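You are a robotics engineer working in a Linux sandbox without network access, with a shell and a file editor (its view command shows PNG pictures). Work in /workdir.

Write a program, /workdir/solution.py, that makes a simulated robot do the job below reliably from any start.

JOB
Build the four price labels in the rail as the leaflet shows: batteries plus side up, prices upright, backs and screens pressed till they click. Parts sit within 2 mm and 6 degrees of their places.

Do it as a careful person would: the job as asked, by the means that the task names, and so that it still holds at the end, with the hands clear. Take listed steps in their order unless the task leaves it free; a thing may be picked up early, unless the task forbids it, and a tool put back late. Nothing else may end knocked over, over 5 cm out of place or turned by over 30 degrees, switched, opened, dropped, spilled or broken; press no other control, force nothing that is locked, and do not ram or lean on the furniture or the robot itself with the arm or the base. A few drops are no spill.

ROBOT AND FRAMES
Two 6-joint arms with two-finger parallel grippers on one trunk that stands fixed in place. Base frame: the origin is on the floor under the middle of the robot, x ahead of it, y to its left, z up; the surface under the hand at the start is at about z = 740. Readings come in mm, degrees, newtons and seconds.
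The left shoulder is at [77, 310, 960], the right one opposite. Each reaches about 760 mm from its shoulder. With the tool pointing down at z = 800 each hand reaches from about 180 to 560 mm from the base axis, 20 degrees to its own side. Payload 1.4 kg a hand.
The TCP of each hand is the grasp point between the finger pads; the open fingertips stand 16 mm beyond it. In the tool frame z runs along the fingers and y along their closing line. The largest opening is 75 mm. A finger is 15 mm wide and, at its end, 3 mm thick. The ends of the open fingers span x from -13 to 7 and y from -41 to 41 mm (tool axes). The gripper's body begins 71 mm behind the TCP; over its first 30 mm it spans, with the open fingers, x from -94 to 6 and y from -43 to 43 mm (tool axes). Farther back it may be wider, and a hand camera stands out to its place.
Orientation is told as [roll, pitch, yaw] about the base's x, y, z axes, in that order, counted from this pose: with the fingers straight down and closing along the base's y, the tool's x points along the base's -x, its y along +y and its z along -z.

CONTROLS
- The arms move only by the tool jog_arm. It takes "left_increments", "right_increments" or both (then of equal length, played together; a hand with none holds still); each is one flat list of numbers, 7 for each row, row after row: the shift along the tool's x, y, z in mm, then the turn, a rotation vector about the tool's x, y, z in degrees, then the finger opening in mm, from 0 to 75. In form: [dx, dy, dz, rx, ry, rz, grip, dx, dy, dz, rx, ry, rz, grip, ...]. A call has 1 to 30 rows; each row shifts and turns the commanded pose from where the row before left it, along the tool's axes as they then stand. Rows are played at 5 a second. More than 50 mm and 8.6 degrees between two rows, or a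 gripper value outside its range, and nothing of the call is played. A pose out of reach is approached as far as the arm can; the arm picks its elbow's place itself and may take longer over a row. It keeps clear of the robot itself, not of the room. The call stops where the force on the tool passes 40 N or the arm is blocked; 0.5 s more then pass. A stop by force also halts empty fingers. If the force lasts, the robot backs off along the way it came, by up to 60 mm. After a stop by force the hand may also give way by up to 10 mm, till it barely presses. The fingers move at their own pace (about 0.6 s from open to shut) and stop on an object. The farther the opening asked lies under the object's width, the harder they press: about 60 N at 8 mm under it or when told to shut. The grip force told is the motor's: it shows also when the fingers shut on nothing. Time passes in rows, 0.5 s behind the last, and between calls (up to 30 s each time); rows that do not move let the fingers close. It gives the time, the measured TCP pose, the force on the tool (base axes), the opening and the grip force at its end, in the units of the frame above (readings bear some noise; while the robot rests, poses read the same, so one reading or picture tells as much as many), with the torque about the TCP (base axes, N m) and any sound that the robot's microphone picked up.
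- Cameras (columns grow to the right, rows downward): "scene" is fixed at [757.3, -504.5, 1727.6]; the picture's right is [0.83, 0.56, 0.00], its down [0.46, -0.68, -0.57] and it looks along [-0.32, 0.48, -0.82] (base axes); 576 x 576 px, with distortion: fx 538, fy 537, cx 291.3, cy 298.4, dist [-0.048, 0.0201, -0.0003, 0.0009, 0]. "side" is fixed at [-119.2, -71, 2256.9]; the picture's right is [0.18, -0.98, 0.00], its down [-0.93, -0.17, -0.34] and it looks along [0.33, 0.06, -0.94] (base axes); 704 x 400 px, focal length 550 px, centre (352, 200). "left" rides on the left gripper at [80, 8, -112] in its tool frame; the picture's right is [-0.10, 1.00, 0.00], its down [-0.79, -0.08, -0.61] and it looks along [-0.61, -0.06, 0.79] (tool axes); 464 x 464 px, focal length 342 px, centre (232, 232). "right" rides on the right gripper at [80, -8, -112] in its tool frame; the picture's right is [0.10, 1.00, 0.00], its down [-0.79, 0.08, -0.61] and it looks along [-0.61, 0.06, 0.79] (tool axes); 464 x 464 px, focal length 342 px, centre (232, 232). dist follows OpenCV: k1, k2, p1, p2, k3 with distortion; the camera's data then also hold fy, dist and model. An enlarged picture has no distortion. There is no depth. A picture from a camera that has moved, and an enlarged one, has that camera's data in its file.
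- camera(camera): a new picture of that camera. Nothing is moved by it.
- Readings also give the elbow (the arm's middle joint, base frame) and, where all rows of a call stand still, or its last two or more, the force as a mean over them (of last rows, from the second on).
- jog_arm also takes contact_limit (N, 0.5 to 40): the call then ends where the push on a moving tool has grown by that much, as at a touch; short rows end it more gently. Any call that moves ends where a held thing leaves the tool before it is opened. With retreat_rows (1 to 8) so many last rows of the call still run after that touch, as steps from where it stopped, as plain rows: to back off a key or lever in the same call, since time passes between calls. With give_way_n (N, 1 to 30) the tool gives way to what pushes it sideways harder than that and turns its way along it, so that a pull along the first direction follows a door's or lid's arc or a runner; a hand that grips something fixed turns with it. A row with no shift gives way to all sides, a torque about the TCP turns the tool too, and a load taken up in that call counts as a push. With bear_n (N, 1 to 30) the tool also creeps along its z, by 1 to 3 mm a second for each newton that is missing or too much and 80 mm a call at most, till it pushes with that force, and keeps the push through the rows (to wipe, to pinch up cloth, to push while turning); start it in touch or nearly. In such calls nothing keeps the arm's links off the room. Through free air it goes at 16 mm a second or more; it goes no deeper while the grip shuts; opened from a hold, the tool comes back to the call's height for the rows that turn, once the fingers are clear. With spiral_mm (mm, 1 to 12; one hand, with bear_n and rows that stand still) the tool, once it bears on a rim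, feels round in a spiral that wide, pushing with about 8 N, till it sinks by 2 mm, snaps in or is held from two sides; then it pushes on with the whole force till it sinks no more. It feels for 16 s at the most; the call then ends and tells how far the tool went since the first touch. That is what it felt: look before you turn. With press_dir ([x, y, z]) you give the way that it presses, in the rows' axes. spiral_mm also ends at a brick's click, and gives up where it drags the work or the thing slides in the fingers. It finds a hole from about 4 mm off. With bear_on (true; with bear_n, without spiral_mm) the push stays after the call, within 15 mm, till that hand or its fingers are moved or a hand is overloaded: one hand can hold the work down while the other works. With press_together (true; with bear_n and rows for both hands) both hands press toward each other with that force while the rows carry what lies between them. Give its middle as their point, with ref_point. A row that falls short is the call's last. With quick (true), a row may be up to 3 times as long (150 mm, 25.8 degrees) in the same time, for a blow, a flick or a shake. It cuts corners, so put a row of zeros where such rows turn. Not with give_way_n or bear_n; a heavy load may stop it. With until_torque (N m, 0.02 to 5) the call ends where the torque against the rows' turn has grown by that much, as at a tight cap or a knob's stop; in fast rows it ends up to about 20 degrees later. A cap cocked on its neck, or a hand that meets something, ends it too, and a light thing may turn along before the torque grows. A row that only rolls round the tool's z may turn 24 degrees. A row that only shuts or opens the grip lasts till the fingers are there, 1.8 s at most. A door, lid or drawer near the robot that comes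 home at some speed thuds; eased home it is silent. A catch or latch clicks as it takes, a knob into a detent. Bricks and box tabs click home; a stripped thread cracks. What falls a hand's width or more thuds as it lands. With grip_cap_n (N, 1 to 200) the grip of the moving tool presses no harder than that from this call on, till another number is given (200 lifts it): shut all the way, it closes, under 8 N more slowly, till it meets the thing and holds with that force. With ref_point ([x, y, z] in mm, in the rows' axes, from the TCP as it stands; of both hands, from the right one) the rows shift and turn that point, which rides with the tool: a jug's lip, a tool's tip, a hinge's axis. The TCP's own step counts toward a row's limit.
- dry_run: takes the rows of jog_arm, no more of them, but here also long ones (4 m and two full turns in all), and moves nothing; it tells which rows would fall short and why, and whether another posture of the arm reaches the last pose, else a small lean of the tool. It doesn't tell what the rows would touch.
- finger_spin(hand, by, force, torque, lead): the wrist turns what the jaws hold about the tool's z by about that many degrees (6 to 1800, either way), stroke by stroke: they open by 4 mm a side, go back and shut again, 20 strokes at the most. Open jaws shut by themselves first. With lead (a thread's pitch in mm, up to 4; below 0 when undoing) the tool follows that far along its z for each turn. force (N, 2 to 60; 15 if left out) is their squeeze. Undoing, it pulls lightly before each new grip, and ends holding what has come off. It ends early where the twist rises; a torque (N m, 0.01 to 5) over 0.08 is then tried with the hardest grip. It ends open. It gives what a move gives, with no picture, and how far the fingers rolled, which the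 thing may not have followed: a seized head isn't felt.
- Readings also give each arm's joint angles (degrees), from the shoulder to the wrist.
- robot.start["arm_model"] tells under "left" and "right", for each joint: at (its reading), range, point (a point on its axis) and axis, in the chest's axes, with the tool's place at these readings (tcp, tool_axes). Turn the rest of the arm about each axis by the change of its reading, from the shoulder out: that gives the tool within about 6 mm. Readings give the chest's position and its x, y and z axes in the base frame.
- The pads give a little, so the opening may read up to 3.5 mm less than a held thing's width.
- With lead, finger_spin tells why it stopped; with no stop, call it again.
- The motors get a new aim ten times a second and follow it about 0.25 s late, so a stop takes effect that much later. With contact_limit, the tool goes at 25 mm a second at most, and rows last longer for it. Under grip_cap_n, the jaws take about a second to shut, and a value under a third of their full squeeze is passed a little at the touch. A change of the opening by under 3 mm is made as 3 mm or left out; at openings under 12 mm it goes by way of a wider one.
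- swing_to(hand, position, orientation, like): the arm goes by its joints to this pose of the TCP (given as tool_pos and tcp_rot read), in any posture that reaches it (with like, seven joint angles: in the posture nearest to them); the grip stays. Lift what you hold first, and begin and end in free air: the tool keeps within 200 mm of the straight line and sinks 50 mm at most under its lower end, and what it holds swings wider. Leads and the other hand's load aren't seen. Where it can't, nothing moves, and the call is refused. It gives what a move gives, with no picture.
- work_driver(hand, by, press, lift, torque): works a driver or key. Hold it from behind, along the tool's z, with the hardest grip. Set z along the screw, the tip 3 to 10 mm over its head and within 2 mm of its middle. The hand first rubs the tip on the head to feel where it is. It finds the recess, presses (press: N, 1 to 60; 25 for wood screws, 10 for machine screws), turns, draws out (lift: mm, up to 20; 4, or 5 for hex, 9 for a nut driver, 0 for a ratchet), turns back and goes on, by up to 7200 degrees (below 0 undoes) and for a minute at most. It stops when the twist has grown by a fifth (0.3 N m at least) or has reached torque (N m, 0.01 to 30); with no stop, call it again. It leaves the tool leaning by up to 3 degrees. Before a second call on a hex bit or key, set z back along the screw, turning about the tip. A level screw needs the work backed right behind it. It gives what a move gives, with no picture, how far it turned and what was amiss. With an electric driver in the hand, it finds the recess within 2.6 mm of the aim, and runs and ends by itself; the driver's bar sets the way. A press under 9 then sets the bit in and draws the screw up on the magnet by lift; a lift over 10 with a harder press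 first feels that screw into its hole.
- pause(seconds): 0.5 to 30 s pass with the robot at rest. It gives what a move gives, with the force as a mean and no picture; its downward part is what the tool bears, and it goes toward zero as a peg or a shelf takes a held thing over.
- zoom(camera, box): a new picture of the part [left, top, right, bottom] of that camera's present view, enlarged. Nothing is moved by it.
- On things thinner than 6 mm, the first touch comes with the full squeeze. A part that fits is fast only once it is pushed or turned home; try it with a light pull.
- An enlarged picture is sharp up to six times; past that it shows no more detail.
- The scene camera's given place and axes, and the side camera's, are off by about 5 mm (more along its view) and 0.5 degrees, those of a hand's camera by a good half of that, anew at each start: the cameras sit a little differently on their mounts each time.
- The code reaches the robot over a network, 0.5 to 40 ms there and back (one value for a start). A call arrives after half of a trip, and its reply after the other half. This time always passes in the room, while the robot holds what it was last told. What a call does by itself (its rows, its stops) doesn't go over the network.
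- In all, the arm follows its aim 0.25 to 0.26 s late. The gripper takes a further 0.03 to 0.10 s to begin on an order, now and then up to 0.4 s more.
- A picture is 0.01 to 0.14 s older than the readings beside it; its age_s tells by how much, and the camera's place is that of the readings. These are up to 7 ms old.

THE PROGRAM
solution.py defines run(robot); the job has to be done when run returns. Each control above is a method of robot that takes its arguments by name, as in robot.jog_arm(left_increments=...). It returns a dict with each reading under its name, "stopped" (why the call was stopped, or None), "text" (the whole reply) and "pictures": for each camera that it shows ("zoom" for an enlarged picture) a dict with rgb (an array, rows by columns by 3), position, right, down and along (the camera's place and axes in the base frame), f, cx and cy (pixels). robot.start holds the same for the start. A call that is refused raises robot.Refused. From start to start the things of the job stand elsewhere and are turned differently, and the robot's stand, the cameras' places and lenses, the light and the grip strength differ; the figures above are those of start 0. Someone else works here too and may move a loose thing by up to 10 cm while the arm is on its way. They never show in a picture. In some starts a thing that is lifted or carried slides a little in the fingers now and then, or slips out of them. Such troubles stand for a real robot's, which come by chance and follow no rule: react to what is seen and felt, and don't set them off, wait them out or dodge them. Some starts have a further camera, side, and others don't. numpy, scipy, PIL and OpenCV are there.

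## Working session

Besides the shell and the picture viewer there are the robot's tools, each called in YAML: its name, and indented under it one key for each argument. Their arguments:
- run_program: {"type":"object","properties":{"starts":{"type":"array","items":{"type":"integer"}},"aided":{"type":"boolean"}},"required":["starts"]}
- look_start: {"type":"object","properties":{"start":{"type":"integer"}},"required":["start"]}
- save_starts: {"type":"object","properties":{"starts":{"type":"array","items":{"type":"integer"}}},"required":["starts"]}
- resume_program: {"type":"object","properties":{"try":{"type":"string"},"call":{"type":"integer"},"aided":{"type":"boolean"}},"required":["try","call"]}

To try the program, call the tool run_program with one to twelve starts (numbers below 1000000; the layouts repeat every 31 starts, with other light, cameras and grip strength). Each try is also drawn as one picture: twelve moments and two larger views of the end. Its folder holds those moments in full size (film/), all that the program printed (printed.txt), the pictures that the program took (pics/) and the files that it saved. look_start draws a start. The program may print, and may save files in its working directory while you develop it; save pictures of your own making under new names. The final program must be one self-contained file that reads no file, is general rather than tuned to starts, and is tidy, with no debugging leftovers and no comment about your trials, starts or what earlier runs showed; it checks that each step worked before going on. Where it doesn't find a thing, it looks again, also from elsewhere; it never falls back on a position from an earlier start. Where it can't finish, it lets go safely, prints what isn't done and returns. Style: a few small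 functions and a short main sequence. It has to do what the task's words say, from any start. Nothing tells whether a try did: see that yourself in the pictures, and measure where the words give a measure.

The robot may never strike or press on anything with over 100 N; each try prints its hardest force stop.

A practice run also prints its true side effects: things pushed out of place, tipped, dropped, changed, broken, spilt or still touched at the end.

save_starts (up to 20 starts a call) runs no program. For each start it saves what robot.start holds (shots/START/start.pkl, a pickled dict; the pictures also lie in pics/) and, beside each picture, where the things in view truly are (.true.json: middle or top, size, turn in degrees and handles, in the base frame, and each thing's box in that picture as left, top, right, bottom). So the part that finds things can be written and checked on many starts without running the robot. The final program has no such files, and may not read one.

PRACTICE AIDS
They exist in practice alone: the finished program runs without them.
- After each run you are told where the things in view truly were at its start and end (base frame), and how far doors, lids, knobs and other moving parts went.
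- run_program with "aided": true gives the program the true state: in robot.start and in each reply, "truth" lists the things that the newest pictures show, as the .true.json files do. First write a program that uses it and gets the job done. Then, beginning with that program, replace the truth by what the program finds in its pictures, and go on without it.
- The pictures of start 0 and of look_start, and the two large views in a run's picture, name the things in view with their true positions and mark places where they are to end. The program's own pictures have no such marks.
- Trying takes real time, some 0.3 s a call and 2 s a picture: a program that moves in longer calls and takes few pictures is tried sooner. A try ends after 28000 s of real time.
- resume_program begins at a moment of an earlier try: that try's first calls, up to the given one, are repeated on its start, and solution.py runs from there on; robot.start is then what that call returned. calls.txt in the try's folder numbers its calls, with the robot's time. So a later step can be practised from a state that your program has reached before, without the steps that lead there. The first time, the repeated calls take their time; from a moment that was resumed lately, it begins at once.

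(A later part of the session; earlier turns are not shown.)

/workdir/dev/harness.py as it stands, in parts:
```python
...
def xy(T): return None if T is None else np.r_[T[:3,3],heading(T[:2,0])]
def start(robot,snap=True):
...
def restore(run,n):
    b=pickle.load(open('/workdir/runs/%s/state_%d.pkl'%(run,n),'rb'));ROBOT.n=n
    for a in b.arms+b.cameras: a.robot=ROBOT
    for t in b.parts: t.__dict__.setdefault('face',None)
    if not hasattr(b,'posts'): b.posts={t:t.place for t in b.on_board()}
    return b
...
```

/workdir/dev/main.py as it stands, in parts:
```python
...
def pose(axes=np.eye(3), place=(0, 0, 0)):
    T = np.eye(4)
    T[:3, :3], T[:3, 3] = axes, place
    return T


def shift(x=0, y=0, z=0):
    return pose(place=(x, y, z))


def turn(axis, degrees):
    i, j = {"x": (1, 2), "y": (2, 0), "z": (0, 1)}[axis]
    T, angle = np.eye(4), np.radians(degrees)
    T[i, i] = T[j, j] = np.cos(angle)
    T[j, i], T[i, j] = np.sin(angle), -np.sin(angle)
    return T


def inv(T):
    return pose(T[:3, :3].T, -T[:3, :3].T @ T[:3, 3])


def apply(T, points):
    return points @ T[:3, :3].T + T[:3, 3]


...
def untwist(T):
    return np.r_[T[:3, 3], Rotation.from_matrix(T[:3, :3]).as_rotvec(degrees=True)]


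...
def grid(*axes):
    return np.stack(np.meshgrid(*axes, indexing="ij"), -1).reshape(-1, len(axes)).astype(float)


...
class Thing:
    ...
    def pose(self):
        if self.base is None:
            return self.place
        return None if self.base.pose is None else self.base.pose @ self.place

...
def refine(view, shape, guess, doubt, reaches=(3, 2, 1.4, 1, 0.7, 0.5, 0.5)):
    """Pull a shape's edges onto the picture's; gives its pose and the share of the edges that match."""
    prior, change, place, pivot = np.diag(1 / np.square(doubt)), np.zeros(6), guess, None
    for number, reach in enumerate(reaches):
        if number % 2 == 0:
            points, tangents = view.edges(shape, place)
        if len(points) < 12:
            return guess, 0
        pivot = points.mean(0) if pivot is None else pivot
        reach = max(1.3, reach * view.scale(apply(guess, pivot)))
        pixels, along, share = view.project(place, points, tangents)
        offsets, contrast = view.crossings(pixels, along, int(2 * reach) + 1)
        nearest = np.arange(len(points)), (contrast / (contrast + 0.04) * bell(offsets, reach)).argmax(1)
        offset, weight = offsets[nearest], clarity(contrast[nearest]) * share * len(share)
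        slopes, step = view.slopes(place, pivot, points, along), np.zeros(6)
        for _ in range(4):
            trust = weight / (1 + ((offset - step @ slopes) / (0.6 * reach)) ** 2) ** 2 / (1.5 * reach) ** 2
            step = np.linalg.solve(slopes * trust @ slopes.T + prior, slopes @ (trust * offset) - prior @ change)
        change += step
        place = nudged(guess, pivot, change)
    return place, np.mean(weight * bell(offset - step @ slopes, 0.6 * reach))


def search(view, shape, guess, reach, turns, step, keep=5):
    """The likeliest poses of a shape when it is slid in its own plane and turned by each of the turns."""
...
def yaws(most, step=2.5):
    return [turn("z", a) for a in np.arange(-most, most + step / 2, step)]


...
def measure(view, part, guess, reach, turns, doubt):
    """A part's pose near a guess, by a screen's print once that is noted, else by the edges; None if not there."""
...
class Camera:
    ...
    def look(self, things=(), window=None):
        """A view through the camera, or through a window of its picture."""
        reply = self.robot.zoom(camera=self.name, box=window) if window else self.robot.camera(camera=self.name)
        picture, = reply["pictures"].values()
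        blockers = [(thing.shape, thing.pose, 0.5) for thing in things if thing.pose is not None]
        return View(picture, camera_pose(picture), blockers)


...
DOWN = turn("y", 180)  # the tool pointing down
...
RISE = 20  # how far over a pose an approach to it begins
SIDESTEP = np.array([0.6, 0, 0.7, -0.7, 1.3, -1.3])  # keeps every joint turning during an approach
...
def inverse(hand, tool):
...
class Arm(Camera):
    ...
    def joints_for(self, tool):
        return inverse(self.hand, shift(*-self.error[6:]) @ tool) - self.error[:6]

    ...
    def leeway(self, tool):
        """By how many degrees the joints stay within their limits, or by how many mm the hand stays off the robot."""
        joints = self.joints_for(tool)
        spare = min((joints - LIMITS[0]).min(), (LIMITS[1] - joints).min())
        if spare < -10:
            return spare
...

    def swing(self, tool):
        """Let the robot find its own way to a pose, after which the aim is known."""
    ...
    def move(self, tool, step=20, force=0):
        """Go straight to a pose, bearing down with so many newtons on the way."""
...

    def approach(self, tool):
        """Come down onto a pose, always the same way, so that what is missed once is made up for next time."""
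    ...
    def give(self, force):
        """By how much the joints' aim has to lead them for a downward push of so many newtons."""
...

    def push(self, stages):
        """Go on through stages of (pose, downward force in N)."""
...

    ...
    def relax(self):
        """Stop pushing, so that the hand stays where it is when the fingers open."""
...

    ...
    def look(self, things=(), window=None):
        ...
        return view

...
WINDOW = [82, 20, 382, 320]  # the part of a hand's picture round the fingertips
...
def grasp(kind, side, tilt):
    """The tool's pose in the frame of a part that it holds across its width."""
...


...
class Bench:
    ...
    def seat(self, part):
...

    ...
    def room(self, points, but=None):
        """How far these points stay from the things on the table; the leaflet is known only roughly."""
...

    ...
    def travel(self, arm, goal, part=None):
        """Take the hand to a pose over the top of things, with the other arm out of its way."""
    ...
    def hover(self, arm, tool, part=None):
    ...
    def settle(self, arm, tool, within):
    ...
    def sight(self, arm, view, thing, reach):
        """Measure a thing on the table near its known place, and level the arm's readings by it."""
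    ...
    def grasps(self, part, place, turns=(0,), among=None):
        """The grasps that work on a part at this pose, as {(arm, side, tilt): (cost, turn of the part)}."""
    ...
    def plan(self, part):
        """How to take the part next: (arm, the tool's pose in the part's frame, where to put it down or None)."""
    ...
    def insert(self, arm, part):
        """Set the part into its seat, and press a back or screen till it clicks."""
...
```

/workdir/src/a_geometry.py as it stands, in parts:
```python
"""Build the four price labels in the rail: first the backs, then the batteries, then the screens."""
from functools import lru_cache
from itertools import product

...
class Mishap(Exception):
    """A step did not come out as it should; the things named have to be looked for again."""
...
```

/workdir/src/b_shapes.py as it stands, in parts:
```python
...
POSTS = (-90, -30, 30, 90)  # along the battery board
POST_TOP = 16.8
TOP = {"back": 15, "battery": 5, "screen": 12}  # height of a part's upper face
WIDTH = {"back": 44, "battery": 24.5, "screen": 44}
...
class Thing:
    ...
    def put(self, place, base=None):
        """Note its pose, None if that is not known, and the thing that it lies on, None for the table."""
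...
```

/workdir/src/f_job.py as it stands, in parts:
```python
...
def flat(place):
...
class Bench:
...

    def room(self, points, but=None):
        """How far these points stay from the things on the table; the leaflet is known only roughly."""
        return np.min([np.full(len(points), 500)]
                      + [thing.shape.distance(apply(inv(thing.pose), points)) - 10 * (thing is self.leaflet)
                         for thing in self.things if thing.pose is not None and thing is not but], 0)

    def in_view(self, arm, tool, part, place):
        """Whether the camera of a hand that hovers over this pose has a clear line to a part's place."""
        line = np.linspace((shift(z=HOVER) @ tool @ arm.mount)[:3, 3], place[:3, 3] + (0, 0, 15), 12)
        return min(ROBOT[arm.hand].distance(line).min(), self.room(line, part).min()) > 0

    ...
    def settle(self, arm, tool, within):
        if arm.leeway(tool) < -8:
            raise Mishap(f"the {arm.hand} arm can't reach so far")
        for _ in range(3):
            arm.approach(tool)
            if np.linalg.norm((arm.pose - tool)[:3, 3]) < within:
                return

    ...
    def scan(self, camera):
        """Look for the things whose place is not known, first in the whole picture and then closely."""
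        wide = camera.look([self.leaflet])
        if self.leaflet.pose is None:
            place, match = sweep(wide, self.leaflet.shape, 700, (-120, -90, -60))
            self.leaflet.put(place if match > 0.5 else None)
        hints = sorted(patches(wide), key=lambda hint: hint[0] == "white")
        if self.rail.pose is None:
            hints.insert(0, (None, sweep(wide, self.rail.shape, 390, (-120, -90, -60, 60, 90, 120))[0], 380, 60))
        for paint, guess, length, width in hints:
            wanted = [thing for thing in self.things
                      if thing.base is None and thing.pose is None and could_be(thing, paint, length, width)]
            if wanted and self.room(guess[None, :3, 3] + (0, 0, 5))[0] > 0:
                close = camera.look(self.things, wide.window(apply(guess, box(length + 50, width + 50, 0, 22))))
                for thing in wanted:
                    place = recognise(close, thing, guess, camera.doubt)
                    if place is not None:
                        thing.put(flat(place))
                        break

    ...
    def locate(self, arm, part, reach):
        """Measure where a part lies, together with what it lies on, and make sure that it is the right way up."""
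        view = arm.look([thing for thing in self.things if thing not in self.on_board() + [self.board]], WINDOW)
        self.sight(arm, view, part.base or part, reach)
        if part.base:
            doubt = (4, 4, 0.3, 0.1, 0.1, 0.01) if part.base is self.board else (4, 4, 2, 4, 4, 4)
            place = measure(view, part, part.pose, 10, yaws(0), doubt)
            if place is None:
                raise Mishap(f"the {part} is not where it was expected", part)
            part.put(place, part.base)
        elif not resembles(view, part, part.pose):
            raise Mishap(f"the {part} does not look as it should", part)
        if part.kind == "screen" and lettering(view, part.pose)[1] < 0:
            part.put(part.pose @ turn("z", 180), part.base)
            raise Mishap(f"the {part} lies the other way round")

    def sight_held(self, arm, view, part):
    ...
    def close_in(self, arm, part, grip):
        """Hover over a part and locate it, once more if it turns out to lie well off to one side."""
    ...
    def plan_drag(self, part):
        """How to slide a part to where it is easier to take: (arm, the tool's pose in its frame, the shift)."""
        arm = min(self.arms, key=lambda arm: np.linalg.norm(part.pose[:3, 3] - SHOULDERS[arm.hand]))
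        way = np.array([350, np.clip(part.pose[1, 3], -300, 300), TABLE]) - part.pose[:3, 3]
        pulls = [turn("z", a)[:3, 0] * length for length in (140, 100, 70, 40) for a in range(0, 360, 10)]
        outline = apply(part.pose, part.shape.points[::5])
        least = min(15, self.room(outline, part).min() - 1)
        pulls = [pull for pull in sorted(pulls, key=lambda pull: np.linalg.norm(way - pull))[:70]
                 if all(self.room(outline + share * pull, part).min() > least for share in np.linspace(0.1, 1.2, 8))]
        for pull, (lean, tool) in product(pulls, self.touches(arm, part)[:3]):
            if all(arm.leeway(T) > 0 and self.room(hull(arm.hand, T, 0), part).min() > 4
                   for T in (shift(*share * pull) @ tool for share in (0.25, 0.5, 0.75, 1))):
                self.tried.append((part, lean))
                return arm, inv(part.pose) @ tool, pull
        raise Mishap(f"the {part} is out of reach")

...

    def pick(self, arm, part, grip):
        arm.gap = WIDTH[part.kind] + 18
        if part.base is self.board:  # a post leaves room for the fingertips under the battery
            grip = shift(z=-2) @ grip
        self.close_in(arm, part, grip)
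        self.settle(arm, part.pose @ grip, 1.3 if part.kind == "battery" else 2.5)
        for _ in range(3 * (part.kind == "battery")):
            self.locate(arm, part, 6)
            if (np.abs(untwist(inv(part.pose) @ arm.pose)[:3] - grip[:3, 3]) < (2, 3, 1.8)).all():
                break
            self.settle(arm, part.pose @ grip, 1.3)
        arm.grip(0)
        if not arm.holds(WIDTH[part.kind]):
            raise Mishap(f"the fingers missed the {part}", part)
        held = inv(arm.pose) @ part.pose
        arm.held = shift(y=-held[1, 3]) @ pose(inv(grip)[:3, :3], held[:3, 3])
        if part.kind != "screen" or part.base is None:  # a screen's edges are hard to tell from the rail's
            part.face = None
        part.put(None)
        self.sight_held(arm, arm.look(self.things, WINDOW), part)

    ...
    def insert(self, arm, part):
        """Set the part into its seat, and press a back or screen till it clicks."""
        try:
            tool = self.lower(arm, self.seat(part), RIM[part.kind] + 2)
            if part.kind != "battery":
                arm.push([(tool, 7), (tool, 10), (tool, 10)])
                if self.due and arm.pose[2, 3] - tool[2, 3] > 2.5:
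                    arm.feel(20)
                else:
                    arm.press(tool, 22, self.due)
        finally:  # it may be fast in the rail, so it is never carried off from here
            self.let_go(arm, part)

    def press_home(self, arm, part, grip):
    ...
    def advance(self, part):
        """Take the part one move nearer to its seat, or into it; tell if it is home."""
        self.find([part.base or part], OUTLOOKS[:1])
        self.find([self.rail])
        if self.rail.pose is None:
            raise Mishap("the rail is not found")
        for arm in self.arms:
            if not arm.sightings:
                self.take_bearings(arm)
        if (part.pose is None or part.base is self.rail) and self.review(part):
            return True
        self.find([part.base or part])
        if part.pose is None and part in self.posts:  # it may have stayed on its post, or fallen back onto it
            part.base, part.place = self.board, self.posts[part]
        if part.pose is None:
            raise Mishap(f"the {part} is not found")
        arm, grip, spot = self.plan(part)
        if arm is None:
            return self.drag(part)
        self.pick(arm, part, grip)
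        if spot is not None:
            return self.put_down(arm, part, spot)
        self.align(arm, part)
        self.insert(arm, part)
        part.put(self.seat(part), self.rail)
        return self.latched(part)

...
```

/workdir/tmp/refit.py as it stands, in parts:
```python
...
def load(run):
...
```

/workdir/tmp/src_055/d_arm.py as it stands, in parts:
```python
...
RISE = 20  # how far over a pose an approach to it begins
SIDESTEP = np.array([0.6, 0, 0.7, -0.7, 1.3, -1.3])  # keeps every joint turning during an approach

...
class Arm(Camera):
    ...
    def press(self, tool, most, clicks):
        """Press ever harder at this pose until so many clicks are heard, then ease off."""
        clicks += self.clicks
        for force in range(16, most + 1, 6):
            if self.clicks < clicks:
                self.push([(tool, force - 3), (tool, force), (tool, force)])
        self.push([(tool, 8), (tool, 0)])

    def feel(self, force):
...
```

resume_program:
  try: "058_start211"
  call: 196
  aided: true

```text
start 211: the program ran to its end; ended at 598 s after 64 calls; force stops 0; side effects: none; picture: runs/062_start211/film.png
truly, at the start (base frame, mm): label rail middle [471.0, -8.0, 751.0], turned -90.0 degrees; coin battery middle [606.0, 71.0, 759.0], turned -95.0 degrees; coin battery middle [600.0, 11.0, 759.0], turned -95.0 degrees; coin battery middle [595.0, -49.0, 759.0], turned -95.0 degrees; coin battery middle [589.0, -109.0, 759.0], turned -95.0 degrees; green label back middle [547.0, 461.0, 751.0], turned 108.0 degrees; green label screen middle [516.0, -386.0, 746.0], turned 110.0 degrees; white label back middle [519.0, 299.0, 751.0], turned 73.0 degrees; white label screen middle [497.0, -489.0, 746.0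], turned -108.0 degrees; red label back middle [296.0, 444.0, 751.0], turned 63.0 degrees; red label screen middle [299.0, -67.0, 746.0], turned 98.0 degrees; yellow label back middle [724.0, 360.0, 751.0], turned 118.0 degrees; yellow label screen middle [488.0, -282.0, 746.0], turned -133.0 degrees; battery board middle [598.0, -19.0, 748.0], turned -95.0 degrees
truly, at the end (base frame, mm): label rail middle [471.0, -8.0, 751.0], turned -90.0 degrees; coin battery middle [471.0, 142.0, 774.0], turned -165.0 degrees; coin battery middle [600.0, 11.0, 759.0], turned -95.0 degrees; coin battery middle [595.0, -49.0, 759.0], turned -95.0 degrees; coin battery middle [589.0, -109.0, 759.0], turned -95.0 degrees; green label back middle [471.0, 142.0, 767.0], turned -91.0 degrees; green label screen middle [516.0, -386.0, 746.0], turned 110.0 degrees; white label back middle [471.0, 38.0, 767.0], turned -91.0 degrees; white label screen middle [497.0, -489.0, 746.0], turned -108.0 degrees; red label back middle [471.0, -60.0, 767.0], turned -90.0 degrees; red label screen middle [299.0, -67.0, 746.0], turned 98.0 degrees; yellow label back middle [471.0, -152.0, 767.0], turned -90.0 degrees; yellow label screen middle [488.0, -282.0, 746.0], turned -133.0 degrees; battery board middle [598.0, -19.0, 748.0], turned -95.0 degrees; leaflet middle [768.0, 17.0, 873.0], turned -84.0 degrees
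[-24.82  64.41  60.39  17.21  18.03  22.67] [ 0.   -2.01 -0.82  2.83  0.    0.  ] 8.462315554314273
[-0.04  0.02  0.35  0.03 -0.29 -0.04] [ 3.11 -0.54  0.65] [-0.18 -0.07 -0.48] [-0.3, 1.2, 2.9]
[-0.04  0.29  0.23  0.09  0.2   0.17] [ 4.34 -1.97  2.11] [-0.38 -0.23 -0.54] [-2.8, 1.7, 2.1]
[ 0.03  0.   -0.85  0.08 -0.35 -0.29] [-5.63  2.92 -1.54] [-0.38  0.36 -0.59] [0.3, 0.4, 3.1]
[ 0.06 -0.16  0.18 -0.07 -0.    0.04] [-0.12  0.57 -0.76] [-0.28  0.24 -0.54] [0.0, 0.8, 2.6]
[ 0.03  0.09 -0.38  0.43  0.19 -0.07] [-0.45 -0.23 -0.34] [-0.34  0.5  -0.84] [1.9, 0.5, 3.1]
[ 0.02 -0.15  0.75 -0.51  0.05  0.2 ] [ 2.35 -0.55  0.55] [-0.24 -0.02 -0.48] [-1.0, 1.2, 2.9]
[-0.02 -0.    0.15 -0.33 -0.04  0.01] [-0.16  0.16  0.47] [-0.23 -0.12 -0.26] [1.2, 0.0, 3.3]
[-0.    0.02 -0.14  0.16  0.2   0.09] [-0.51 -0.49 -0.16] [-0.25 -0.02 -0.37] [2.2, -0.2, 2.6]
[-0.03  0.25 -0.43  0.49 -0.21  0.09] [1.01 0.2  0.49] [-0.42  0.27 -0.71] [-0.1, 1.6, 2.6]
[-0.03 -0.31  0.63 -0.51  0.2  -0.08] [-0.24 -1.1  -0.38] [-0.2  -0.17 -0.36] [1.0, 0.5, 1.6]
[-0.02  0.06 -0.52  0.07  0.    0.01] [-3.21  0.86 -0.46] [-0.25  0.2  -0.41] [0.5, 0.7, 2.3]
[-0.04 -0.09  0.03  0.19 -0.14 -0.21] [ 0.09 -0.43 -0.56] [-0.18  0.18 -0.54] [1.3, -0.2, 2.8]
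0 [0.03 0.22 0.37 0.23 0.11 0.08 0.78 0.5  0.78] [-0.   -0.35  0.53 -1.06  0.25 -0.51]
-1 [0.02 0.22 0.48 0.36 0.11 0.16 1.14 0.42 0.69] [-0.01 -0.52  0.86 -1.41  0.21 -0.43]
-2 [0.06 0.19 0.37 0.36 0.17 0.12 1.2  0.82 0.67] [-0.02 -0.16  0.01 -0.71  0.34 -0.29]
```

```bash
cd /workdir; cat > solution.py <<'PY'
import sys; sys.path.insert(0,'/workdir/dev')
import harness
from harness import *
def run(robot):
    robot=harness.start(robot,False);b=restore('058_start211',196);part=[p for p in b.parts if p in b.things][0]
    arm,grip,spot=b.plan(part);arm.gap=42.5
    np.set_printoptions(precision=2)
    P=[shift(z=14)@part.pose@grip,shift(330,250,760)@DOWN,shift(440,-130,800)@turn('z',-40)@turn('y',-30)@DOWN,shift(450,200,760)@turn('y',-10)@DOWN,shift(655,230,765)@turn('y',-30)@DOWN]
    for T in P: print(arm.leeway(T),arm.joints_for(T),arm.joints_for(shift(z=RISE)@T)-arm.joints_for(T))
    R={}
    for rep in range(3):
      for name,side in (('base',(0,.7,-.7)),('elbow',(0,1.6,-1.6)),('both',(-.8,1.6,-1.6))):
        M.SIDESTEP[1:4]=side
        for i,T in enumerate(P):
            b.travel(arm,shift(z=RISE)@T);e=[]
            for k in range(4): arm.approach(T);e.append(np.linalg.norm((arm.pose-T)[:3,3]))
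            R.setdefault(name,[]).append(e)
    for name,e in R.items():
        e=np.array(e).reshape(3,5,4);print(name,'rms by try',np.sqrt((e**2).mean((0,1))),'by pose',np.sqrt((e[...,1:]**2).mean((0,2))),'max',e[...,1:].max())
PY
```

```text
(no output)
```

resume_program:
  try: "058_start211"
  call: 196
  aided: true

```text
start 211: the program crashed; ended at 831 s after 146 calls; force stops 1, the hardest at 64 N; side effects: el rail is still touched; picture: runs/063_start211/film.png
truly, at the start (base frame, mm): label rail middle [471.0, -8.0, 751.0], turned -90.0 degrees; coin battery middle [606.0, 71.0, 759.0], turned -95.0 degrees; coin battery middle [600.0, 11.0, 759.0], turned -95.0 degrees; coin battery middle [595.0, -49.0, 759.0], turned -95.0 degrees; coin battery middle [589.0, -109.0, 759.0], turned -95.0 degrees; green label back middle [547.0, 461.0, 751.0], turned 108.0 degrees; green label screen middle [516.0, -386.0, 746.0], turned 110.0 degrees; white label back middle [519.0, 299.0, 751.0], turned 73.0 degrees; white label screen middle [497.0, -489.0, 746.0], turned -108.0 degrees; red label back middle [296.0, 444.0, 751.0], turned 63.0 degrees; red label screen middle [299.0, -67.0, 746.0], turned 98.0 degrees; yellow label back middle [724.0, 360.0, 751.0], turned 118.0 degrees; yellow label screen middle [488.0, -282.0, 746.0], turned -133.0 degrees; battery board middle [598.0, -19.0, 748.0], turned -95.0 degrees
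truly, at the end (base frame, mm): label rail middle [471.0, -8.0, 751.0], turned -90.0 degrees; coin battery middle [471.0, 142.0, 774.0], turned -166.0 degrees; coin battery middle [600.0, 11.0, 759.0], turned -95.0 degrees; coin battery middle [595.0, -49.0, 759.0], turned -95.0 degrees; coin battery middle [589.0, -109.0, 759.0], turned -95.0 degrees; green label back middle [471.0, 142.0, 767.0], turned -91.0 degrees; green label screen middle [516.0, -386.0, 746.0], turned 110.0 degrees; white label back middle [471.0, 38.0, 767.0], turned -91.0 degrees; white label screen middle [497.0, -489.0, 746.0], turned -108.0 degrees; red label back middle [471.0, -60.0, 767.0], turned -90.0 degrees; red label screen middle [299.0, -67.0, 746.0], turned 98.0 degrees; yellow label back middle [471.0, -152.0, 767.0], turned -90.0 degrees; yellow label screen middle [488.0, -282.0, 746.0], turned -133.0 degrees; battery board middle [598.0, -19.0, 748.0], turned -95.0 degrees; leaflet middle [777.0, 15.0, 873.0], turned -86.0 degrees
19.72818170739849 [-24.66  62.76  59.73  19.82  18.2   22.63] [ 0.   -1.79 -1.23  3.02  0.    0.  ]
41.42220901223766 [ -8.79  29.34 123.58  26.9    1.52  -6.88] [ 0.   -3.36 -0.91  4.27  0.    0.  ]
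20.465095515110306 [-49.43  58.84  60.47  30.84  -3.17  -6.28] [ 0.   -1.44 -1.92  3.36  0.    0.  ]
52.52064284012425 [-13.75  42.55  98.07  29.48  -0.84 -11.63] [ 0.   -2.51 -0.93  3.44  0.    0.  ]
6.731695065389786 [-7.11 69.98 46.73 33.29 -2.01 -4.25] [ 0.   -1.6  -1.44  3.04  0.    0.  ]
Traceback (most recent call last):
  File "solution.py", line 16, in run
    for k in range(4): arm.approach(T);e.append(np.linalg.norm((arm.pose-T)[:3,3]))
                       ~~~~~~~~~~~~^^^
  File "/workdir/dev/harness.py", line 31, in g
    r=f(*a,**k)
  File "/workdir/dev/main.py", line 727, in approach
    self.play(self.lead(self.line(self.pose, self.tool_at(start), 20) + list(np.linspace(start, end, 6))))
    ~~~~~~~~~^^^^^^^^^^^^^^^^^^^^^^^^^^^^^^^^^^^^^^^^^^^^^^^^^^^^^^^^^^^^^^^^^^^^^^^^^^^^^^^^^^^^^^^^^^^^^
  File "/workdir/dev/main.py", line 697, in play
    raise Mishap(f"the {self.hand} arm {self.fault}")
main.Mishap: the left arm stopped in row 1 (left hand): the force on the tool passed its limit at 64 N (the readings are from after the stop); the commanded pose is now the measured one
```

```bash
cd /workdir; sed -i 's/shift(330,250,760)/shift(330,250,780)/; s/shift(440,-130,800)/shift(440,-130,815)/; s/shift(450,200,760)/shift(470,330,790)/; s/shift(655,230,765)/shift(650,330,790)/; s/print(arm.leeway(T),/print(b.room(hull(arm.hand,T,42)).min(),arm.leeway(T),/' solution.py
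```

```text
(no output)
```

resume_program:
  try: "058_start211"
  call: 196
  aided: true

```text
start 211: the program ran to its end; ended at 1052 s after 226 calls; force stops 0; side effects: none; picture: runs/064_start211/film.png
truly, at the start (base frame, mm): label rail middle [471.0, -8.0, 751.0], turned -90.0 degrees; coin battery middle [606.0, 71.0, 759.0], turned -95.0 degrees; coin battery middle [600.0, 11.0, 759.0], turned -95.0 degrees; coin battery middle [595.0, -49.0, 759.0], turned -95.0 degrees; coin battery middle [589.0, -109.0, 759.0], turned -95.0 degrees; green label back middle [547.0, 461.0, 751.0], turned 108.0 degrees; green label screen middle [516.0, -386.0, 746.0], turned 110.0 degrees; white label back middle [519.0, 299.0, 751.0], turned 73.0 degrees; white label screen middle [497.0, -489.0, 746.0], turned -108.0 degrees; red label back middle [296.0, 444.0, 751.0], turned 63.0 degrees; red label screen middle [299.0, -67.0, 746.0], turned 98.0 degrees; yellow label back middle [724.0, 360.0, 751.0], turned 118.0 degrees; yellow label screen middle [488.0, -282.0, 746.0], turned -133.0 degrees; battery board middle [598.0, -19.0, 748.0], turned -95.0 degrees
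truly, at the end (base frame, mm): label rail middle [471.0, -8.0, 751.0], turned -90.0 degrees; coin battery middle [471.0, 142.0, 774.0], turned -165.0 degrees; coin battery middle [600.0, 11.0, 759.0], turned -95.0 degrees; coin battery middle [595.0, -49.0, 759.0], turned -95.0 degrees; coin battery middle [589.0, -109.0, 759.0], turned -95.0 degrees; green label back middle [471.0, 142.0, 767.0], turned -91.0 degrees; green label screen middle [516.0, -386.0, 746.0], turned 110.0 degrees; white label back middle [471.0, 38.0, 767.0], turned -91.0 degrees; white label screen middle [497.0, -489.0, 746.0], turned -108.0 degrees; red label back middle [471.0, -60.0, 767.0], turned -90.0 degrees; red label screen middle [299.0, -67.0, 746.0], turned 98.0 degrees; yellow label back middle [471.0, -152.0, 767.0], turned -90.0 degrees; yellow label screen middle [488.0, -282.0, 746.0], turned -133.0 degrees; leaflet middle [768.0, 17.0, 873.0], turned -84.0 degrees; battery board middle [598.0, -19.0, 748.0], turned -95.0 degrees
10.128590184461814 19.72818170739849 [-24.66  62.76  59.73  19.82  18.2   22.63] [ 0.   -1.79 -1.23  3.02  0.    0.  ]
63.56173301801516 42.33261358401842 [ -8.79  25.98 122.67  31.17   1.52  -6.88] [ 0.   -3.1  -1.27  4.36  0.    0.  ]
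18.970913028343944 19.077652949117663 [-49.43  57.73  59.08  33.34  -3.17  -6.28] [ 0.   -1.21 -2.34  3.55  0.    0.  ]
79.44194149696675 46.23050825133933 [ 4.34 40.6  93.48 35.77  2.27  6.19] [ 0.   -2.11 -1.47  3.58  0.    0.  ]
36.40279023670267 11.109989469653982 [ 3.37 64.87 51.11 33.88  3.22  4.83] [ 0.   -1.33 -2.02  3.35  0.    0.  ]
base rms by try [4.02 2.1  2.21 1.88] by pose [2.89 1.03 2.06 1.96 1.96] max 6.073366785478395
elbow rms by try [3.82 1.86 1.26 1.06] by pose [1.2  0.96 1.77 1.49 1.61] max 3.2344205595319844
both rms by try [5.22 2.75 1.73 1.29] by pose [1.12 1.57 2.37 2.9  1.61] max 6.46740822597132
```

```bash
cd /workdir; grep -n "^291 \|^290 " runs/058_start211/calls.txt; python - <<'E'
import sys,pickle;sys.path[:0]=['dev','tmp']
from harness import *
L=pickle.load(open('runs/058_start211/fits.pkl','rb'))
ims=[]
for n in (210,291):
    e=[e for e in L if e['n']==n][0];ims.append(e['view'].rgb);print([(t['centre'],t['tilt']) for t in e['truth'] if 'coin' in t['name']])
cv2.imwrite('tmp/o.png',np.hstack(ims)[...,::-1])
E
```

```text
290:290 550.5 s jog_arm
291:291 550.5 s zoom
[([471.0, 142.0, 774.0], 0), ([600.0, 11.0, 759.0], 0), ([595.0, -49.0, 759.0], 0), ([589.0, -109.0, 759.0], 0)]
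[([471.0, 142.0, 774.0], 0), ([597.0, 33.0, 751.0], 0), ([595.0, -49.0, 759.0], 0), ([589.0, -109.0, 759.0], 0)]
```

View /workdir/tmp/o.png

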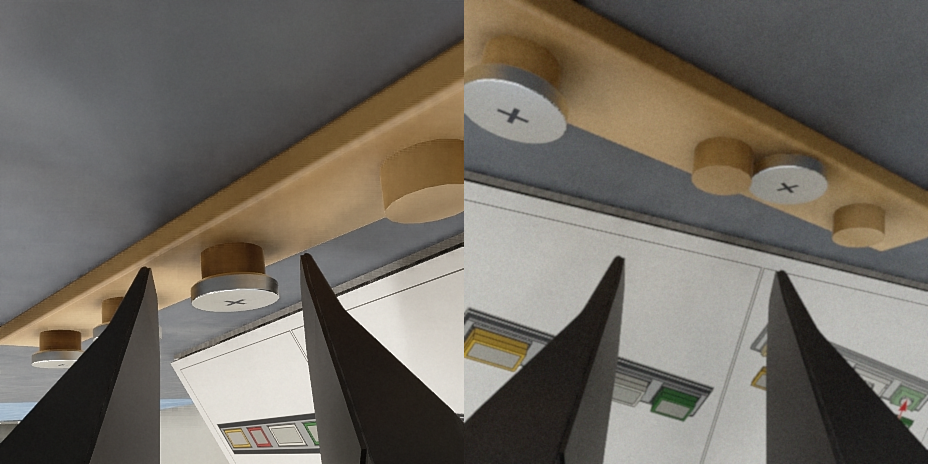

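```bash
cd /workdir; python - <<'E'
import glob,re,collections
C=collections.Counter();hi=[]
for f in sorted(glob.glob('runs/0[3-5]*_start*/log.txt')):
    L=open(f).read().split('\n');kind=None
    for i,l in enumerate(L):
        m=re.search(r"PLAN \w+ label's (\w+)",l)
        if m: kind=m[1]
        if 'heard: snap' in l:
            m=re.search(r'push (\d+) .* F \[.*, (.*)\]',L[i+1]);k=(kind,m[1] if m else 'felt');C[k]+=1
            if m and int(m[1])>22: hi.append((f,L[i+1]))
print(sorted(C.items()));print(*hi,sep='\n')
E
grep -l "was blocked" runs/0[3-5]*/log.txt
cat > solution.py <<'PY'
import sys; sys.path.insert(0,'/workdir/dev')
import harness
from harness import *
def run(robot):
    robot=harness.start(robot,False);b=restore('058_start211',196)
    np.set_printoptions(precision=1)
    for part,arm,tilt in ((b.parts[3],b.arms[1],0),(b.parts[3],b.arms[0],30),(b.parts[2],b.arms[0],20),(b.parts[1],b.arms[0],10)):
        side=[k[1] for k in b.grasps(part,b.seat(part)) if k[0] is arm and k[2]==tilt]
        if not side: print('none');continue
        grip=grasp('back',side[0],tilt);arm.gap=62
        b.hover(arm,shift(z=40)@b.seat(part)@grip);b.sight(arm,arm.look(b.things,WINDOW),b.rail,14)
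        tool=b.seat(part)@shift(z=5.5)@grip;arm.gap=0;b.settle(arm,shift(z=10)@tool,4)
        arm.push([(shift(z=z) @ tool, 0) for z in range(8, -1, -2)] + [(tool, 5), (tool, 10)])
        try:
            for f in range(14,40,2):
                arm.push([(tool,f)]*3);last=(f,arm.give(f),np.linalg.norm((arm.aim-arm.read)[:3,3]),inverse(arm.hand,arm.aim)-arm.joints,arm.reply[arm.hand+'_contact_force'],untwist(inv(tool)@arm.pose))
        except Mishap as m: print(m)
        print(arm.hand,tilt,arm.joints,*last)
        arm.relax();arm.move(shift(z=40)@tool);arm.swing(shift(z=50)@tool)
PY
```

```text
[(('back', '0'), 1), (('back', '10'), 36), (('back', '16'), 84), (('back', '22'), 73), (('back', '3'), 11), (('back', 'felt'), 36), (('screen', '10'), 49), (('screen', '16'), 99), (('screen', '22'), 41), (('screen', '3'), 7), (('screen', 'felt'), 16)]

runs/042_start148/log.txt
runs/056_start126/log.txt
runs/058_start210/log.txt
```

resume_program:
  try: "058_start211"
  call: 196
  aided: true

```text
start 211: the program ran to its end; ended at 414 s after 0 calls; force stops 0; side effects: none; picture: runs/065_start211/film.png
truly, at the start (base frame, mm): label rail middle [471.0, -8.0, 751.0], turned -90.0 degrees; coin battery middle [606.0, 71.0, 759.0], turned -95.0 degrees; coin battery middle [600.0, 11.0, 759.0], turned -95.0 degrees; coin battery middle [595.0, -49.0, 759.0], turned -95.0 degrees; coin battery middle [589.0, -109.0, 759.0], turned -95.0 degrees; green label back middle [547.0, 461.0, 751.0], turned 108.0 degrees; green label screen middle [516.0, -386.0, 746.0], turned 110.0 degrees; white label back middle [519.0, 299.0, 751.0], turned 73.0 degrees; white label screen middle [497.0, -489.0, 746.0], turned -108.0 degrees; red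 label back middle [296.0, 444.0, 751.0], turned 63.0 degrees; red label screen middle [299.0, -67.0, 746.0], turned 98.0 degrees; yellow label back middle [724.0, 360.0, 751.0], turned 118.0 degrees; yellow label screen middle [488.0, -282.0, 746.0], turned -133.0 degrees; battery board middle [598.0, -19.0, 748.0], turned -95.0 degrees
truly, at the end (base frame, mm): label rail middle [471.0, -8.0, 751.0], turned -90.0 degrees; coin battery middle [471.0, 142.0, 774.0], turned -165.0 degrees; coin battery middle [600.0, 11.0, 759.0], turned -95.0 degrees; coin battery middle [595.0, -49.0, 759.0], turned -95.0 degrees; coin battery middle [589.0, -109.0, 759.0], turned -95.0 degrees; green label back middle [471.0, 142.0, 767.0], turned -91.0 degrees; green label screen middle [516.0, -386.0, 746.0], turned 110.0 degrees; white label back middle [471.0, 38.0, 767.0], turned -91.0 degrees; white label screen middle [497.0, -489.0, 746.0], turned -108.0 degrees; red label back middle [471.0, -60.0, 767.0], turned -90.0 degrees; red label screen middle [299.0, -67.0, 746.0], turned 98.0 degrees; yellow label back middle [471.0, -152.0, 767.0], turned -90.0 degrees; yellow label screen middle [488.0, -282.0, 746.0], turned -133.0 degrees; battery board middle [598.0, -19.0, 748.0], turned -95.0 degrees; leaflet middle [768.0, 17.0, 873.0], turned -84.0 degrees
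none
none
none
none
```

```bash
cd /workdir; sed -i 's/side=\[k\[1\] for k in .*/side=[s for s in (0,180) if arm.leeway(b.seat(part)@grasp("back",s,tilt))>0 and arm.leeway(shift(z=60)@b.seat(part)@grasp("back",s,tilt))>0]/' solution.py; grep -B8 -A6 "was blocked" runs/042_start148/log.txt | cut -c1-170 | head -30
```

```text
[284 570] PLAN white label's screen [ 768. -378.9 740. -3.2] true [([758.0, -382.0, 746.0], -2.0, 0)] None
[284 570] drag right [-11.5 -0.4 23.6] [-11.3 77.3 49.9 2.3 -3.7 85.8] [-137.9 24.3 0. ]
[286 578] am [-2.1 -2.6 2.2 0.1 0.1 0. ]
[287 580] am [-1. 4.3 -1.2 -0.6 -0.2 -0. ]
[288 582] am [ 0.4 -2.5 -1.5 0.2 0.2 0.2]
[289 582] sight white label's screen 0.90 [ 0.2 -1.4 0.6 -0.7 0.1 0.2] err [-0. 0.3 0.1 0.3 -0.1 1.1 11.1 2.7 3.2]
[289 582] slide [-137.9 24.3 0. ]
[290 586] am [ 0.8 -2.4 1.5 0.3 0. -0.1]
[291 588] reply stopped in row 5 (right hand): the arm was blocked (hand on something outside); the commanded pose is now the measured one []
[291 588] !! Mishap: the right arm stopped in row 5 (right hand): the arm was blocked (hand on something outside); the commanded pose is now the measured one.
[294 591] PLAN white label's screen [ 768.4 -379.8 740.5 -3. ] true [([756.0, -382.0, 746.0], -3.0, 0)] None
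[294 591] drag right [-11.5 -0.4 23.6] [-11.4 77.3 49.7 2.4 -3.7 85.7] [-137.9 24.3 0. ]
[296 596] am [ 2.4 12.8 -2.5 -1.3 -0.1 -0.4]
[297 599] am [-1.3 4.6 -1.2 -0.8 -0.1 0.1]
[298 601] am [-0.3 -7.2 1. 0.8 0.1 -0. ]
[299 601] sight white label's screen 0.90 [-2.2 0.4 0.3 0. -0.1 -0.1] err [ 0. 0.3 0.1 0.3 -0.2 1.2 11.7 2.1 3.1]
--
[349 690] found white label's screen 0.91 [ 764.3 -378.5 742.8 -3.5] true [([755.0, -381.0, 746.0], -3.0, 0)]
[349 690] PLAN white label's screen [ 764.3 -378.5 740. -3.5] true [([755.0, -381.0, 746.0], -3.0, 0)] None
[349 690] drag right [-11.5 -0.4 23.6] [-11.3 75.9 52.7 0.8 -3.6 85.4] [-137.9 24.3 0. ]
[351 697] am [ 1.2 2.5 -1.4 -0.5 -0.1 0.3]
[352 697] sight white label's screen 0.91 [ 1.9 -0.6 1.6 -0.2 -0.3 0.1] err [ 0. 0.3 0.1 0.4 -0.2 1.4 11.1 2.4 2.9]
[352 697] slide [-137.9 24.3 0. ]
[353 700] am [-0. -2.9 1.1 0.2 0. -0.1]
[354 703] am [ 1.3 -2.2 1.6 0.5 0.1 -0.2]
[355 705] reply stopped in row 5 (right hand): the arm was blocked (hand on something outside); the commanded pose is now the measured one []
[355 705] !! Mishap: the right arm stopped in row 5 (right hand): the arm was blocked (hand on something outside); the commanded pose is now the measured one.
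[358 708] PLAN white label's screen [ 765.8 -379.1 741.3 -3.4] true [([753.0, -381.0, 746.0], -3.0, 0)] None
[358 708] drag right [-11.5 -0.4 23.7] [-11.4 76.2 51.7 1.4 -3.6 85.5] [-137.9 24.3 0. ]
[360 714] am [-0.6 1.2 -1.8 0. -0.6 0.2]
```

resume_program:
  try: "058_start211"
  call: 196
  aided: true

```text
start 211: the program ran to its end; ended at 482 s after 41 calls; force stops 0; side effects: none; picture: runs/066_start211/film.png
truly, at the start (base frame, mm): label rail middle [471.0, -8.0, 751.0], turned -90.0 degrees; coin battery middle [606.0, 71.0, 759.0], turned -95.0 degrees; coin battery middle [600.0, 11.0, 759.0], turned -95.0 degrees; coin battery middle [595.0, -49.0, 759.0], turned -95.0 degrees; coin battery middle [589.0, -109.0, 759.0], turned -95.0 degrees; green label back middle [547.0, 461.0, 751.0], turned 108.0 degrees; green label screen middle [516.0, -386.0, 746.0], turned 110.0 degrees; white label back middle [519.0, 299.0, 751.0], turned 73.0 degrees; white label screen middle [497.0, -489.0, 746.0], turned -108.0 degrees; red label back middle [296.0, 444.0, 751.0], turned 63.0 degrees; red label screen middle [299.0, -67.0, 746.0], turned 98.0 degrees; yellow label back middle [724.0, 360.0, 751.0], turned 118.0 degrees; yellow label screen middle [488.0, -282.0, 746.0], turned -133.0 degrees; battery board middle [598.0, -19.0, 748.0], turned -95.0 degrees
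truly, at the end (base frame, mm): label rail middle [471.0, -8.0, 751.0], turned -90.0 degrees; coin battery middle [471.0, 142.0, 774.0], turned -165.0 degrees; coin battery middle [600.0, 11.0, 759.0], turned -95.0 degrees; coin battery middle [595.0, -49.0, 759.0], turned -95.0 degrees; coin battery middle [589.0, -109.0, 759.0], turned -95.0 degrees; green label back middle [471.0, 142.0, 767.0], turned -91.0 degrees; green label screen middle [516.0, -386.0, 746.0], turned 110.0 degrees; white label back middle [471.0, 38.0, 767.0], turned -91.0 degrees; white label screen middle [497.0, -489.0, 746.0], turned -108.0 degrees; red label back middle [471.0, -60.0, 767.0], turned -90.0 degrees; red label screen middle [299.0, -67.0, 746.0], turned 98.0 degrees; yellow label back middle [471.0, -152.0, 767.0], turned -90.0 degrees; yellow label screen middle [488.0, -282.0, 746.0], turned -133.0 degrees; battery board middle [598.0, -19.0, 748.0], turned -95.0 degrees; leaflet middle [768.0, 17.0, 873.0], turned -84.0 degrees
the right arm stopped in row 3 (right hand): the arm was blocked (hand on something outside); the commanded pose is now the measured one
right 0 [ 13.6  42.9  91.1  44.1  -2.2 101.1] 34 [-0.   9.9  5.4  1.9  9.4  0. ] 124.99392420176906 [-0.1  9.8  6.1  1.2  9.2  0.5] [3.2, 0.2, 33.5] [-2.6 -5.3 10.   1.5 -0.2  0.4]
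none
none
the left arm stopped in row 3 (left hand): the arm was blocked (hand on something outside); the commanded pose is now the measured one
left 10 [-34.2  59.   59.6  56.2   9.4  58.7] 28 [ 0.   9.3  4.7 -0.9  1.5  0.2] 119.49244843573925 [-0.1  9.4  7.  -2.   1.1  0.4] [1.0, -0.5, 29.5] [ 2.2 -4.3  9.4  0.6  1.2  0.7]
```

```bash
cd /workdir; python - <<'E'
import sys,pickle;sys.path[:0]=['dev','tmp']
from harness import *
b=pickle.load(open('runs/058_start210/state_128.pkl','rb'));p=b.parts[1]
print(xy(p.pose),xy(b.leaflet.pose),b.room(apply(p.pose,grid((-30,0,30),(-22,0,22),[5])),p))
import glob
m=[]
for f in sorted(glob.glob('runs/0[3-5]*_start*/')):
    S=sorted(glob.glob(f+'state_*.pkl'),key=lambda s:int(s.split('_')[-1][:-4]))
    for s in S[:1]+S[len(S)//2:][:1]+S[-1:]:
        try: b=pickle.load(open(s,'rb'))
        except Exception as e: continue
        for p in b.parts:
            if p in b.things and p.base is None and p.pose is not None: m.append((float(b.room(apply(p.pose,np.array([[0,0,5.]])),p)[0]),float(b.room(apply(p.pose,p.shape.corners),p).min()),s,str(p)))
print(len(m));print(*sorted(m)[:6],sep='\n');print(*sorted(m,key=lambda x:x[1])[:6],sep='\n')
E
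```

```text
[669.3 -63.8 740.   94.4] [759.5 -78.8 741.  -86.2] [-14.  -14.    4.2 -14.  -14.    4.5 -13.9 -13.9   4.9]
811
(-13.965039141860302, -24.838438884428243, 'runs/058_start210/state_128.pkl', "white label's back")
(38.87682651546993, 10.821757898647661, 'runs/057_start205/state_33.pkl', "red label's back")
(39.52488554867523, 6.605533893082793, 'runs/058_start209/state_27.pkl', "red label's back")
(41.693469675104055, 21.028973504562508, 'runs/057_start204/state_25.pkl', "red label's back")
(42.14247419018177, 23.751212721505716, 'runs/031_start99/state_31.pkl', "yellow label's back")
(42.206325086423774, 24.514773437979024, 'runs/033_start130/state_25.pkl', "yellow label's back")
(-13.965039141860302, -24.838438884428243, 'runs/058_start210/state_128.pkl', "white label's back")
(44.638567874343266, 3.73960745534373, 'runs/031_start99/state_182.pkl', "white label's screen")
(39.52488554867523, 6.605533893082793, 'runs/058_start209/state_27.pkl', "red label's back")
(55.978719779928326, 9.036228941075166, 'runs/036_start139/state_32.pkl', "white label's screen")
(57.46046038053257, 9.718828183587675, 'runs/036_start136/state_25.pkl', "white label's screen")
(56.443246101473534, 9.718828183587675, 'runs/036_start136/state_148.pkl', "white label's screen")
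```

```bash
cd /workdir; python - <<'E'
def sub(p,*pairs):
    s=open(p).read()
    for a,b in pairs:
        assert s.count(a)==1,(p,a,s.count(a))
        s=s.replace(a,b)
    open(p,'w').write(s)
sub('src/a_geometry.py',('from functools import lru_cache\n','from contextlib import suppress\nfrom functools import lru_cache\n'))
sub('src/b_shapes.py',('POST_TOP = 16.8\n','BOARD_TOP, POST_TOP = 8, 16.8\n'))
sub('src/d_arm.py',('[0.6, 0, 0.7, -0.7, 1.3, -1.3]','[0.6, 0, 1.5, -1.5, 1.3, -1.3]'),
('''        for force in range(16, most + 1, 6):
            if self.clicks < clicks:
                self.push([(tool, force - 3), (tool, force), (tool, force)])
        self.push([(tool, 8), (tool, 0)])
''','''        with suppress(Mishap):  # where the arm can press no harder, the robot itself ends the push
            for force in range(16, most + 1, 6):
                if self.clicks < clicks:
                    self.push([(tool, force - 3), (tool, force), (tool, force)])
            self.push([(tool, 8), (tool, 0)])
'''))
sub('src/f_job.py',
('''    def in_view(self''','''    def vacant(self, place):
        return self.room(flat(place)[None, :3, 3] + (0, 0, 5))[0] > 0

    def in_view(self'''),
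('if wanted and self.room(guess[None, :3, 3] + (0, 0, 5))[0] > 0:','if wanted and self.vacant(guess):'),
('''                    if place is not None:
                        thing.put(flat(place))''','''                    if place is not None and self.vacant(place):
                        thing.put(flat(place))'''),
('''        for _ in range(3):
            arm.approach(tool)''','''        for _ in range(4):
            arm.approach(tool)'''),
('''        if part.base:
            doubt = (4, 4, 0.3, 0.1, 0.1, 0.01) if part.base is self.board else (4, 4, 2, 4, 4, 4)
            place = measure(view, part, part.pose, 10, yaws(0), doubt)
            if place is None:
                raise Mishap(f"the {part} is not where it was expected", part)
            part.put(place, part.base)
''','''        if part.base:
            doubt = (4, 4, 0.3, 0.1, 0.1, 0.01) if part.base is self.board else (4, 4, 2, 4, 4, 4)
            place = measure(view, part, part.pose, 10, yaws(0), doubt)
            if place is None and self.on_post(part):
                place = measure(view, part, part.pose @ shift(z=BOARD_TOP - POST_TOP), 36, yaws(0), doubt)
                if place is not None:
                    part.put(place, part.base)
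                    raise Mishap(f"the {part} has fallen off its post")
            if place is None:
                raise Mishap(f"the {part} is not where it was expected", part)
            part.put(place, part.base)
'''),
('''    def room(self, points''','''    def on_post(self, part):
        return part.base is self.board and part.place[2, 3] > POST_TOP - 4

    def room(self, points'''),
('''        raise Mishap(f"the {part} is out of reach")''','''        raise Mishap(f"the {part} is out of reach", part)'''),
('''    def pick(self, arm, part, grip):
        arm.gap = WIDTH[part.kind] + 18
        if part.base is self.board:  # a post leaves room for the fingertips under the battery
            grip = shift(z=-2) @ grip
        self.close_in(arm, part, grip)
        self.settle(arm, part.pose @ grip, 1.3 if part.kind == "battery" else 2.5)
        for _ in range(3 * (part.kind == "battery")):
            self.locate(arm, part, 6)
            if (np.abs(untwist(inv(part.pose) @ arm.pose)[:3] - grip[:3, 3]) < (2, 3, 1.8)).all():
                break
            self.settle(arm, part.pose @ grip, 1.3)
        arm.grip(0)
''','''    def straddle(self, arm, part, grip):
        """Bring the open fingers down round a part; a battery is so small that it is looked at again from there."""
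        small = part.kind == "battery"
        for _ in range(5):
            self.settle(arm, part.pose @ grip, 1.4 if small else 2.5)
            if small:
                self.locate(arm, part, 6)
            miss = (inv(part.pose) @ arm.pose - grip)[:3, 3]
            if (np.abs(miss) < ((2, 3, 1.8) if small else (5, 4, 2.5))).all():
                return
        raise Mishap(f"the fingers can't be lined up with the {part}")

    def pick(self, arm, part, grip):
        arm.gap = WIDTH[part.kind] + 18
        if self.on_post(part):  # there is room for the fingertips under the battery
            grip = shift(z=-2) @ grip
        self.close_in(arm, part, grip)
        self.straddle(arm, part, grip)
        arm.grip(0)
'''),
('''never carried off from here
''','''never carried off from here
            part.put(self.seat(part), self.rail)
'''),
('''        self.insert(arm, part)
        part.put(self.seat(part), self.rail)
''','''        self.insert(arm, part)
'''))
E
./build.sh; ls runs/058_start211/state_* | tr '\n' ' '; dev/res.sh 058_start211 $(ls runs/058_start211 | grep state_ | tr -dc '0-9\n' | sort -n | awk '$1>200' | head -1) 2; cat solution.py | grep resume
```

```text
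runs/058_start211/state_121.pkl runs/058_start211/state_132.pkl runs/058_start211/state_147.pkl runs/058_start211/state_168.pkl runs/058_start211/state_187.pkl runs/058_start211/state_196.pkl runs/058_start211/state_217.pkl runs/058_start211/state_291.pkl runs/058_start211/state_33.pkl runs/058_start211/state_362.pkl runs/058_start211/state_434.pkl runs/058_start211/state_48.pkl runs/058_start211/state_510.pkl runs/058_start211/state_77.pkl runs/058_start211/state_97.pkl     harness.resume(robot,'058_start211',217,2,prep)
```

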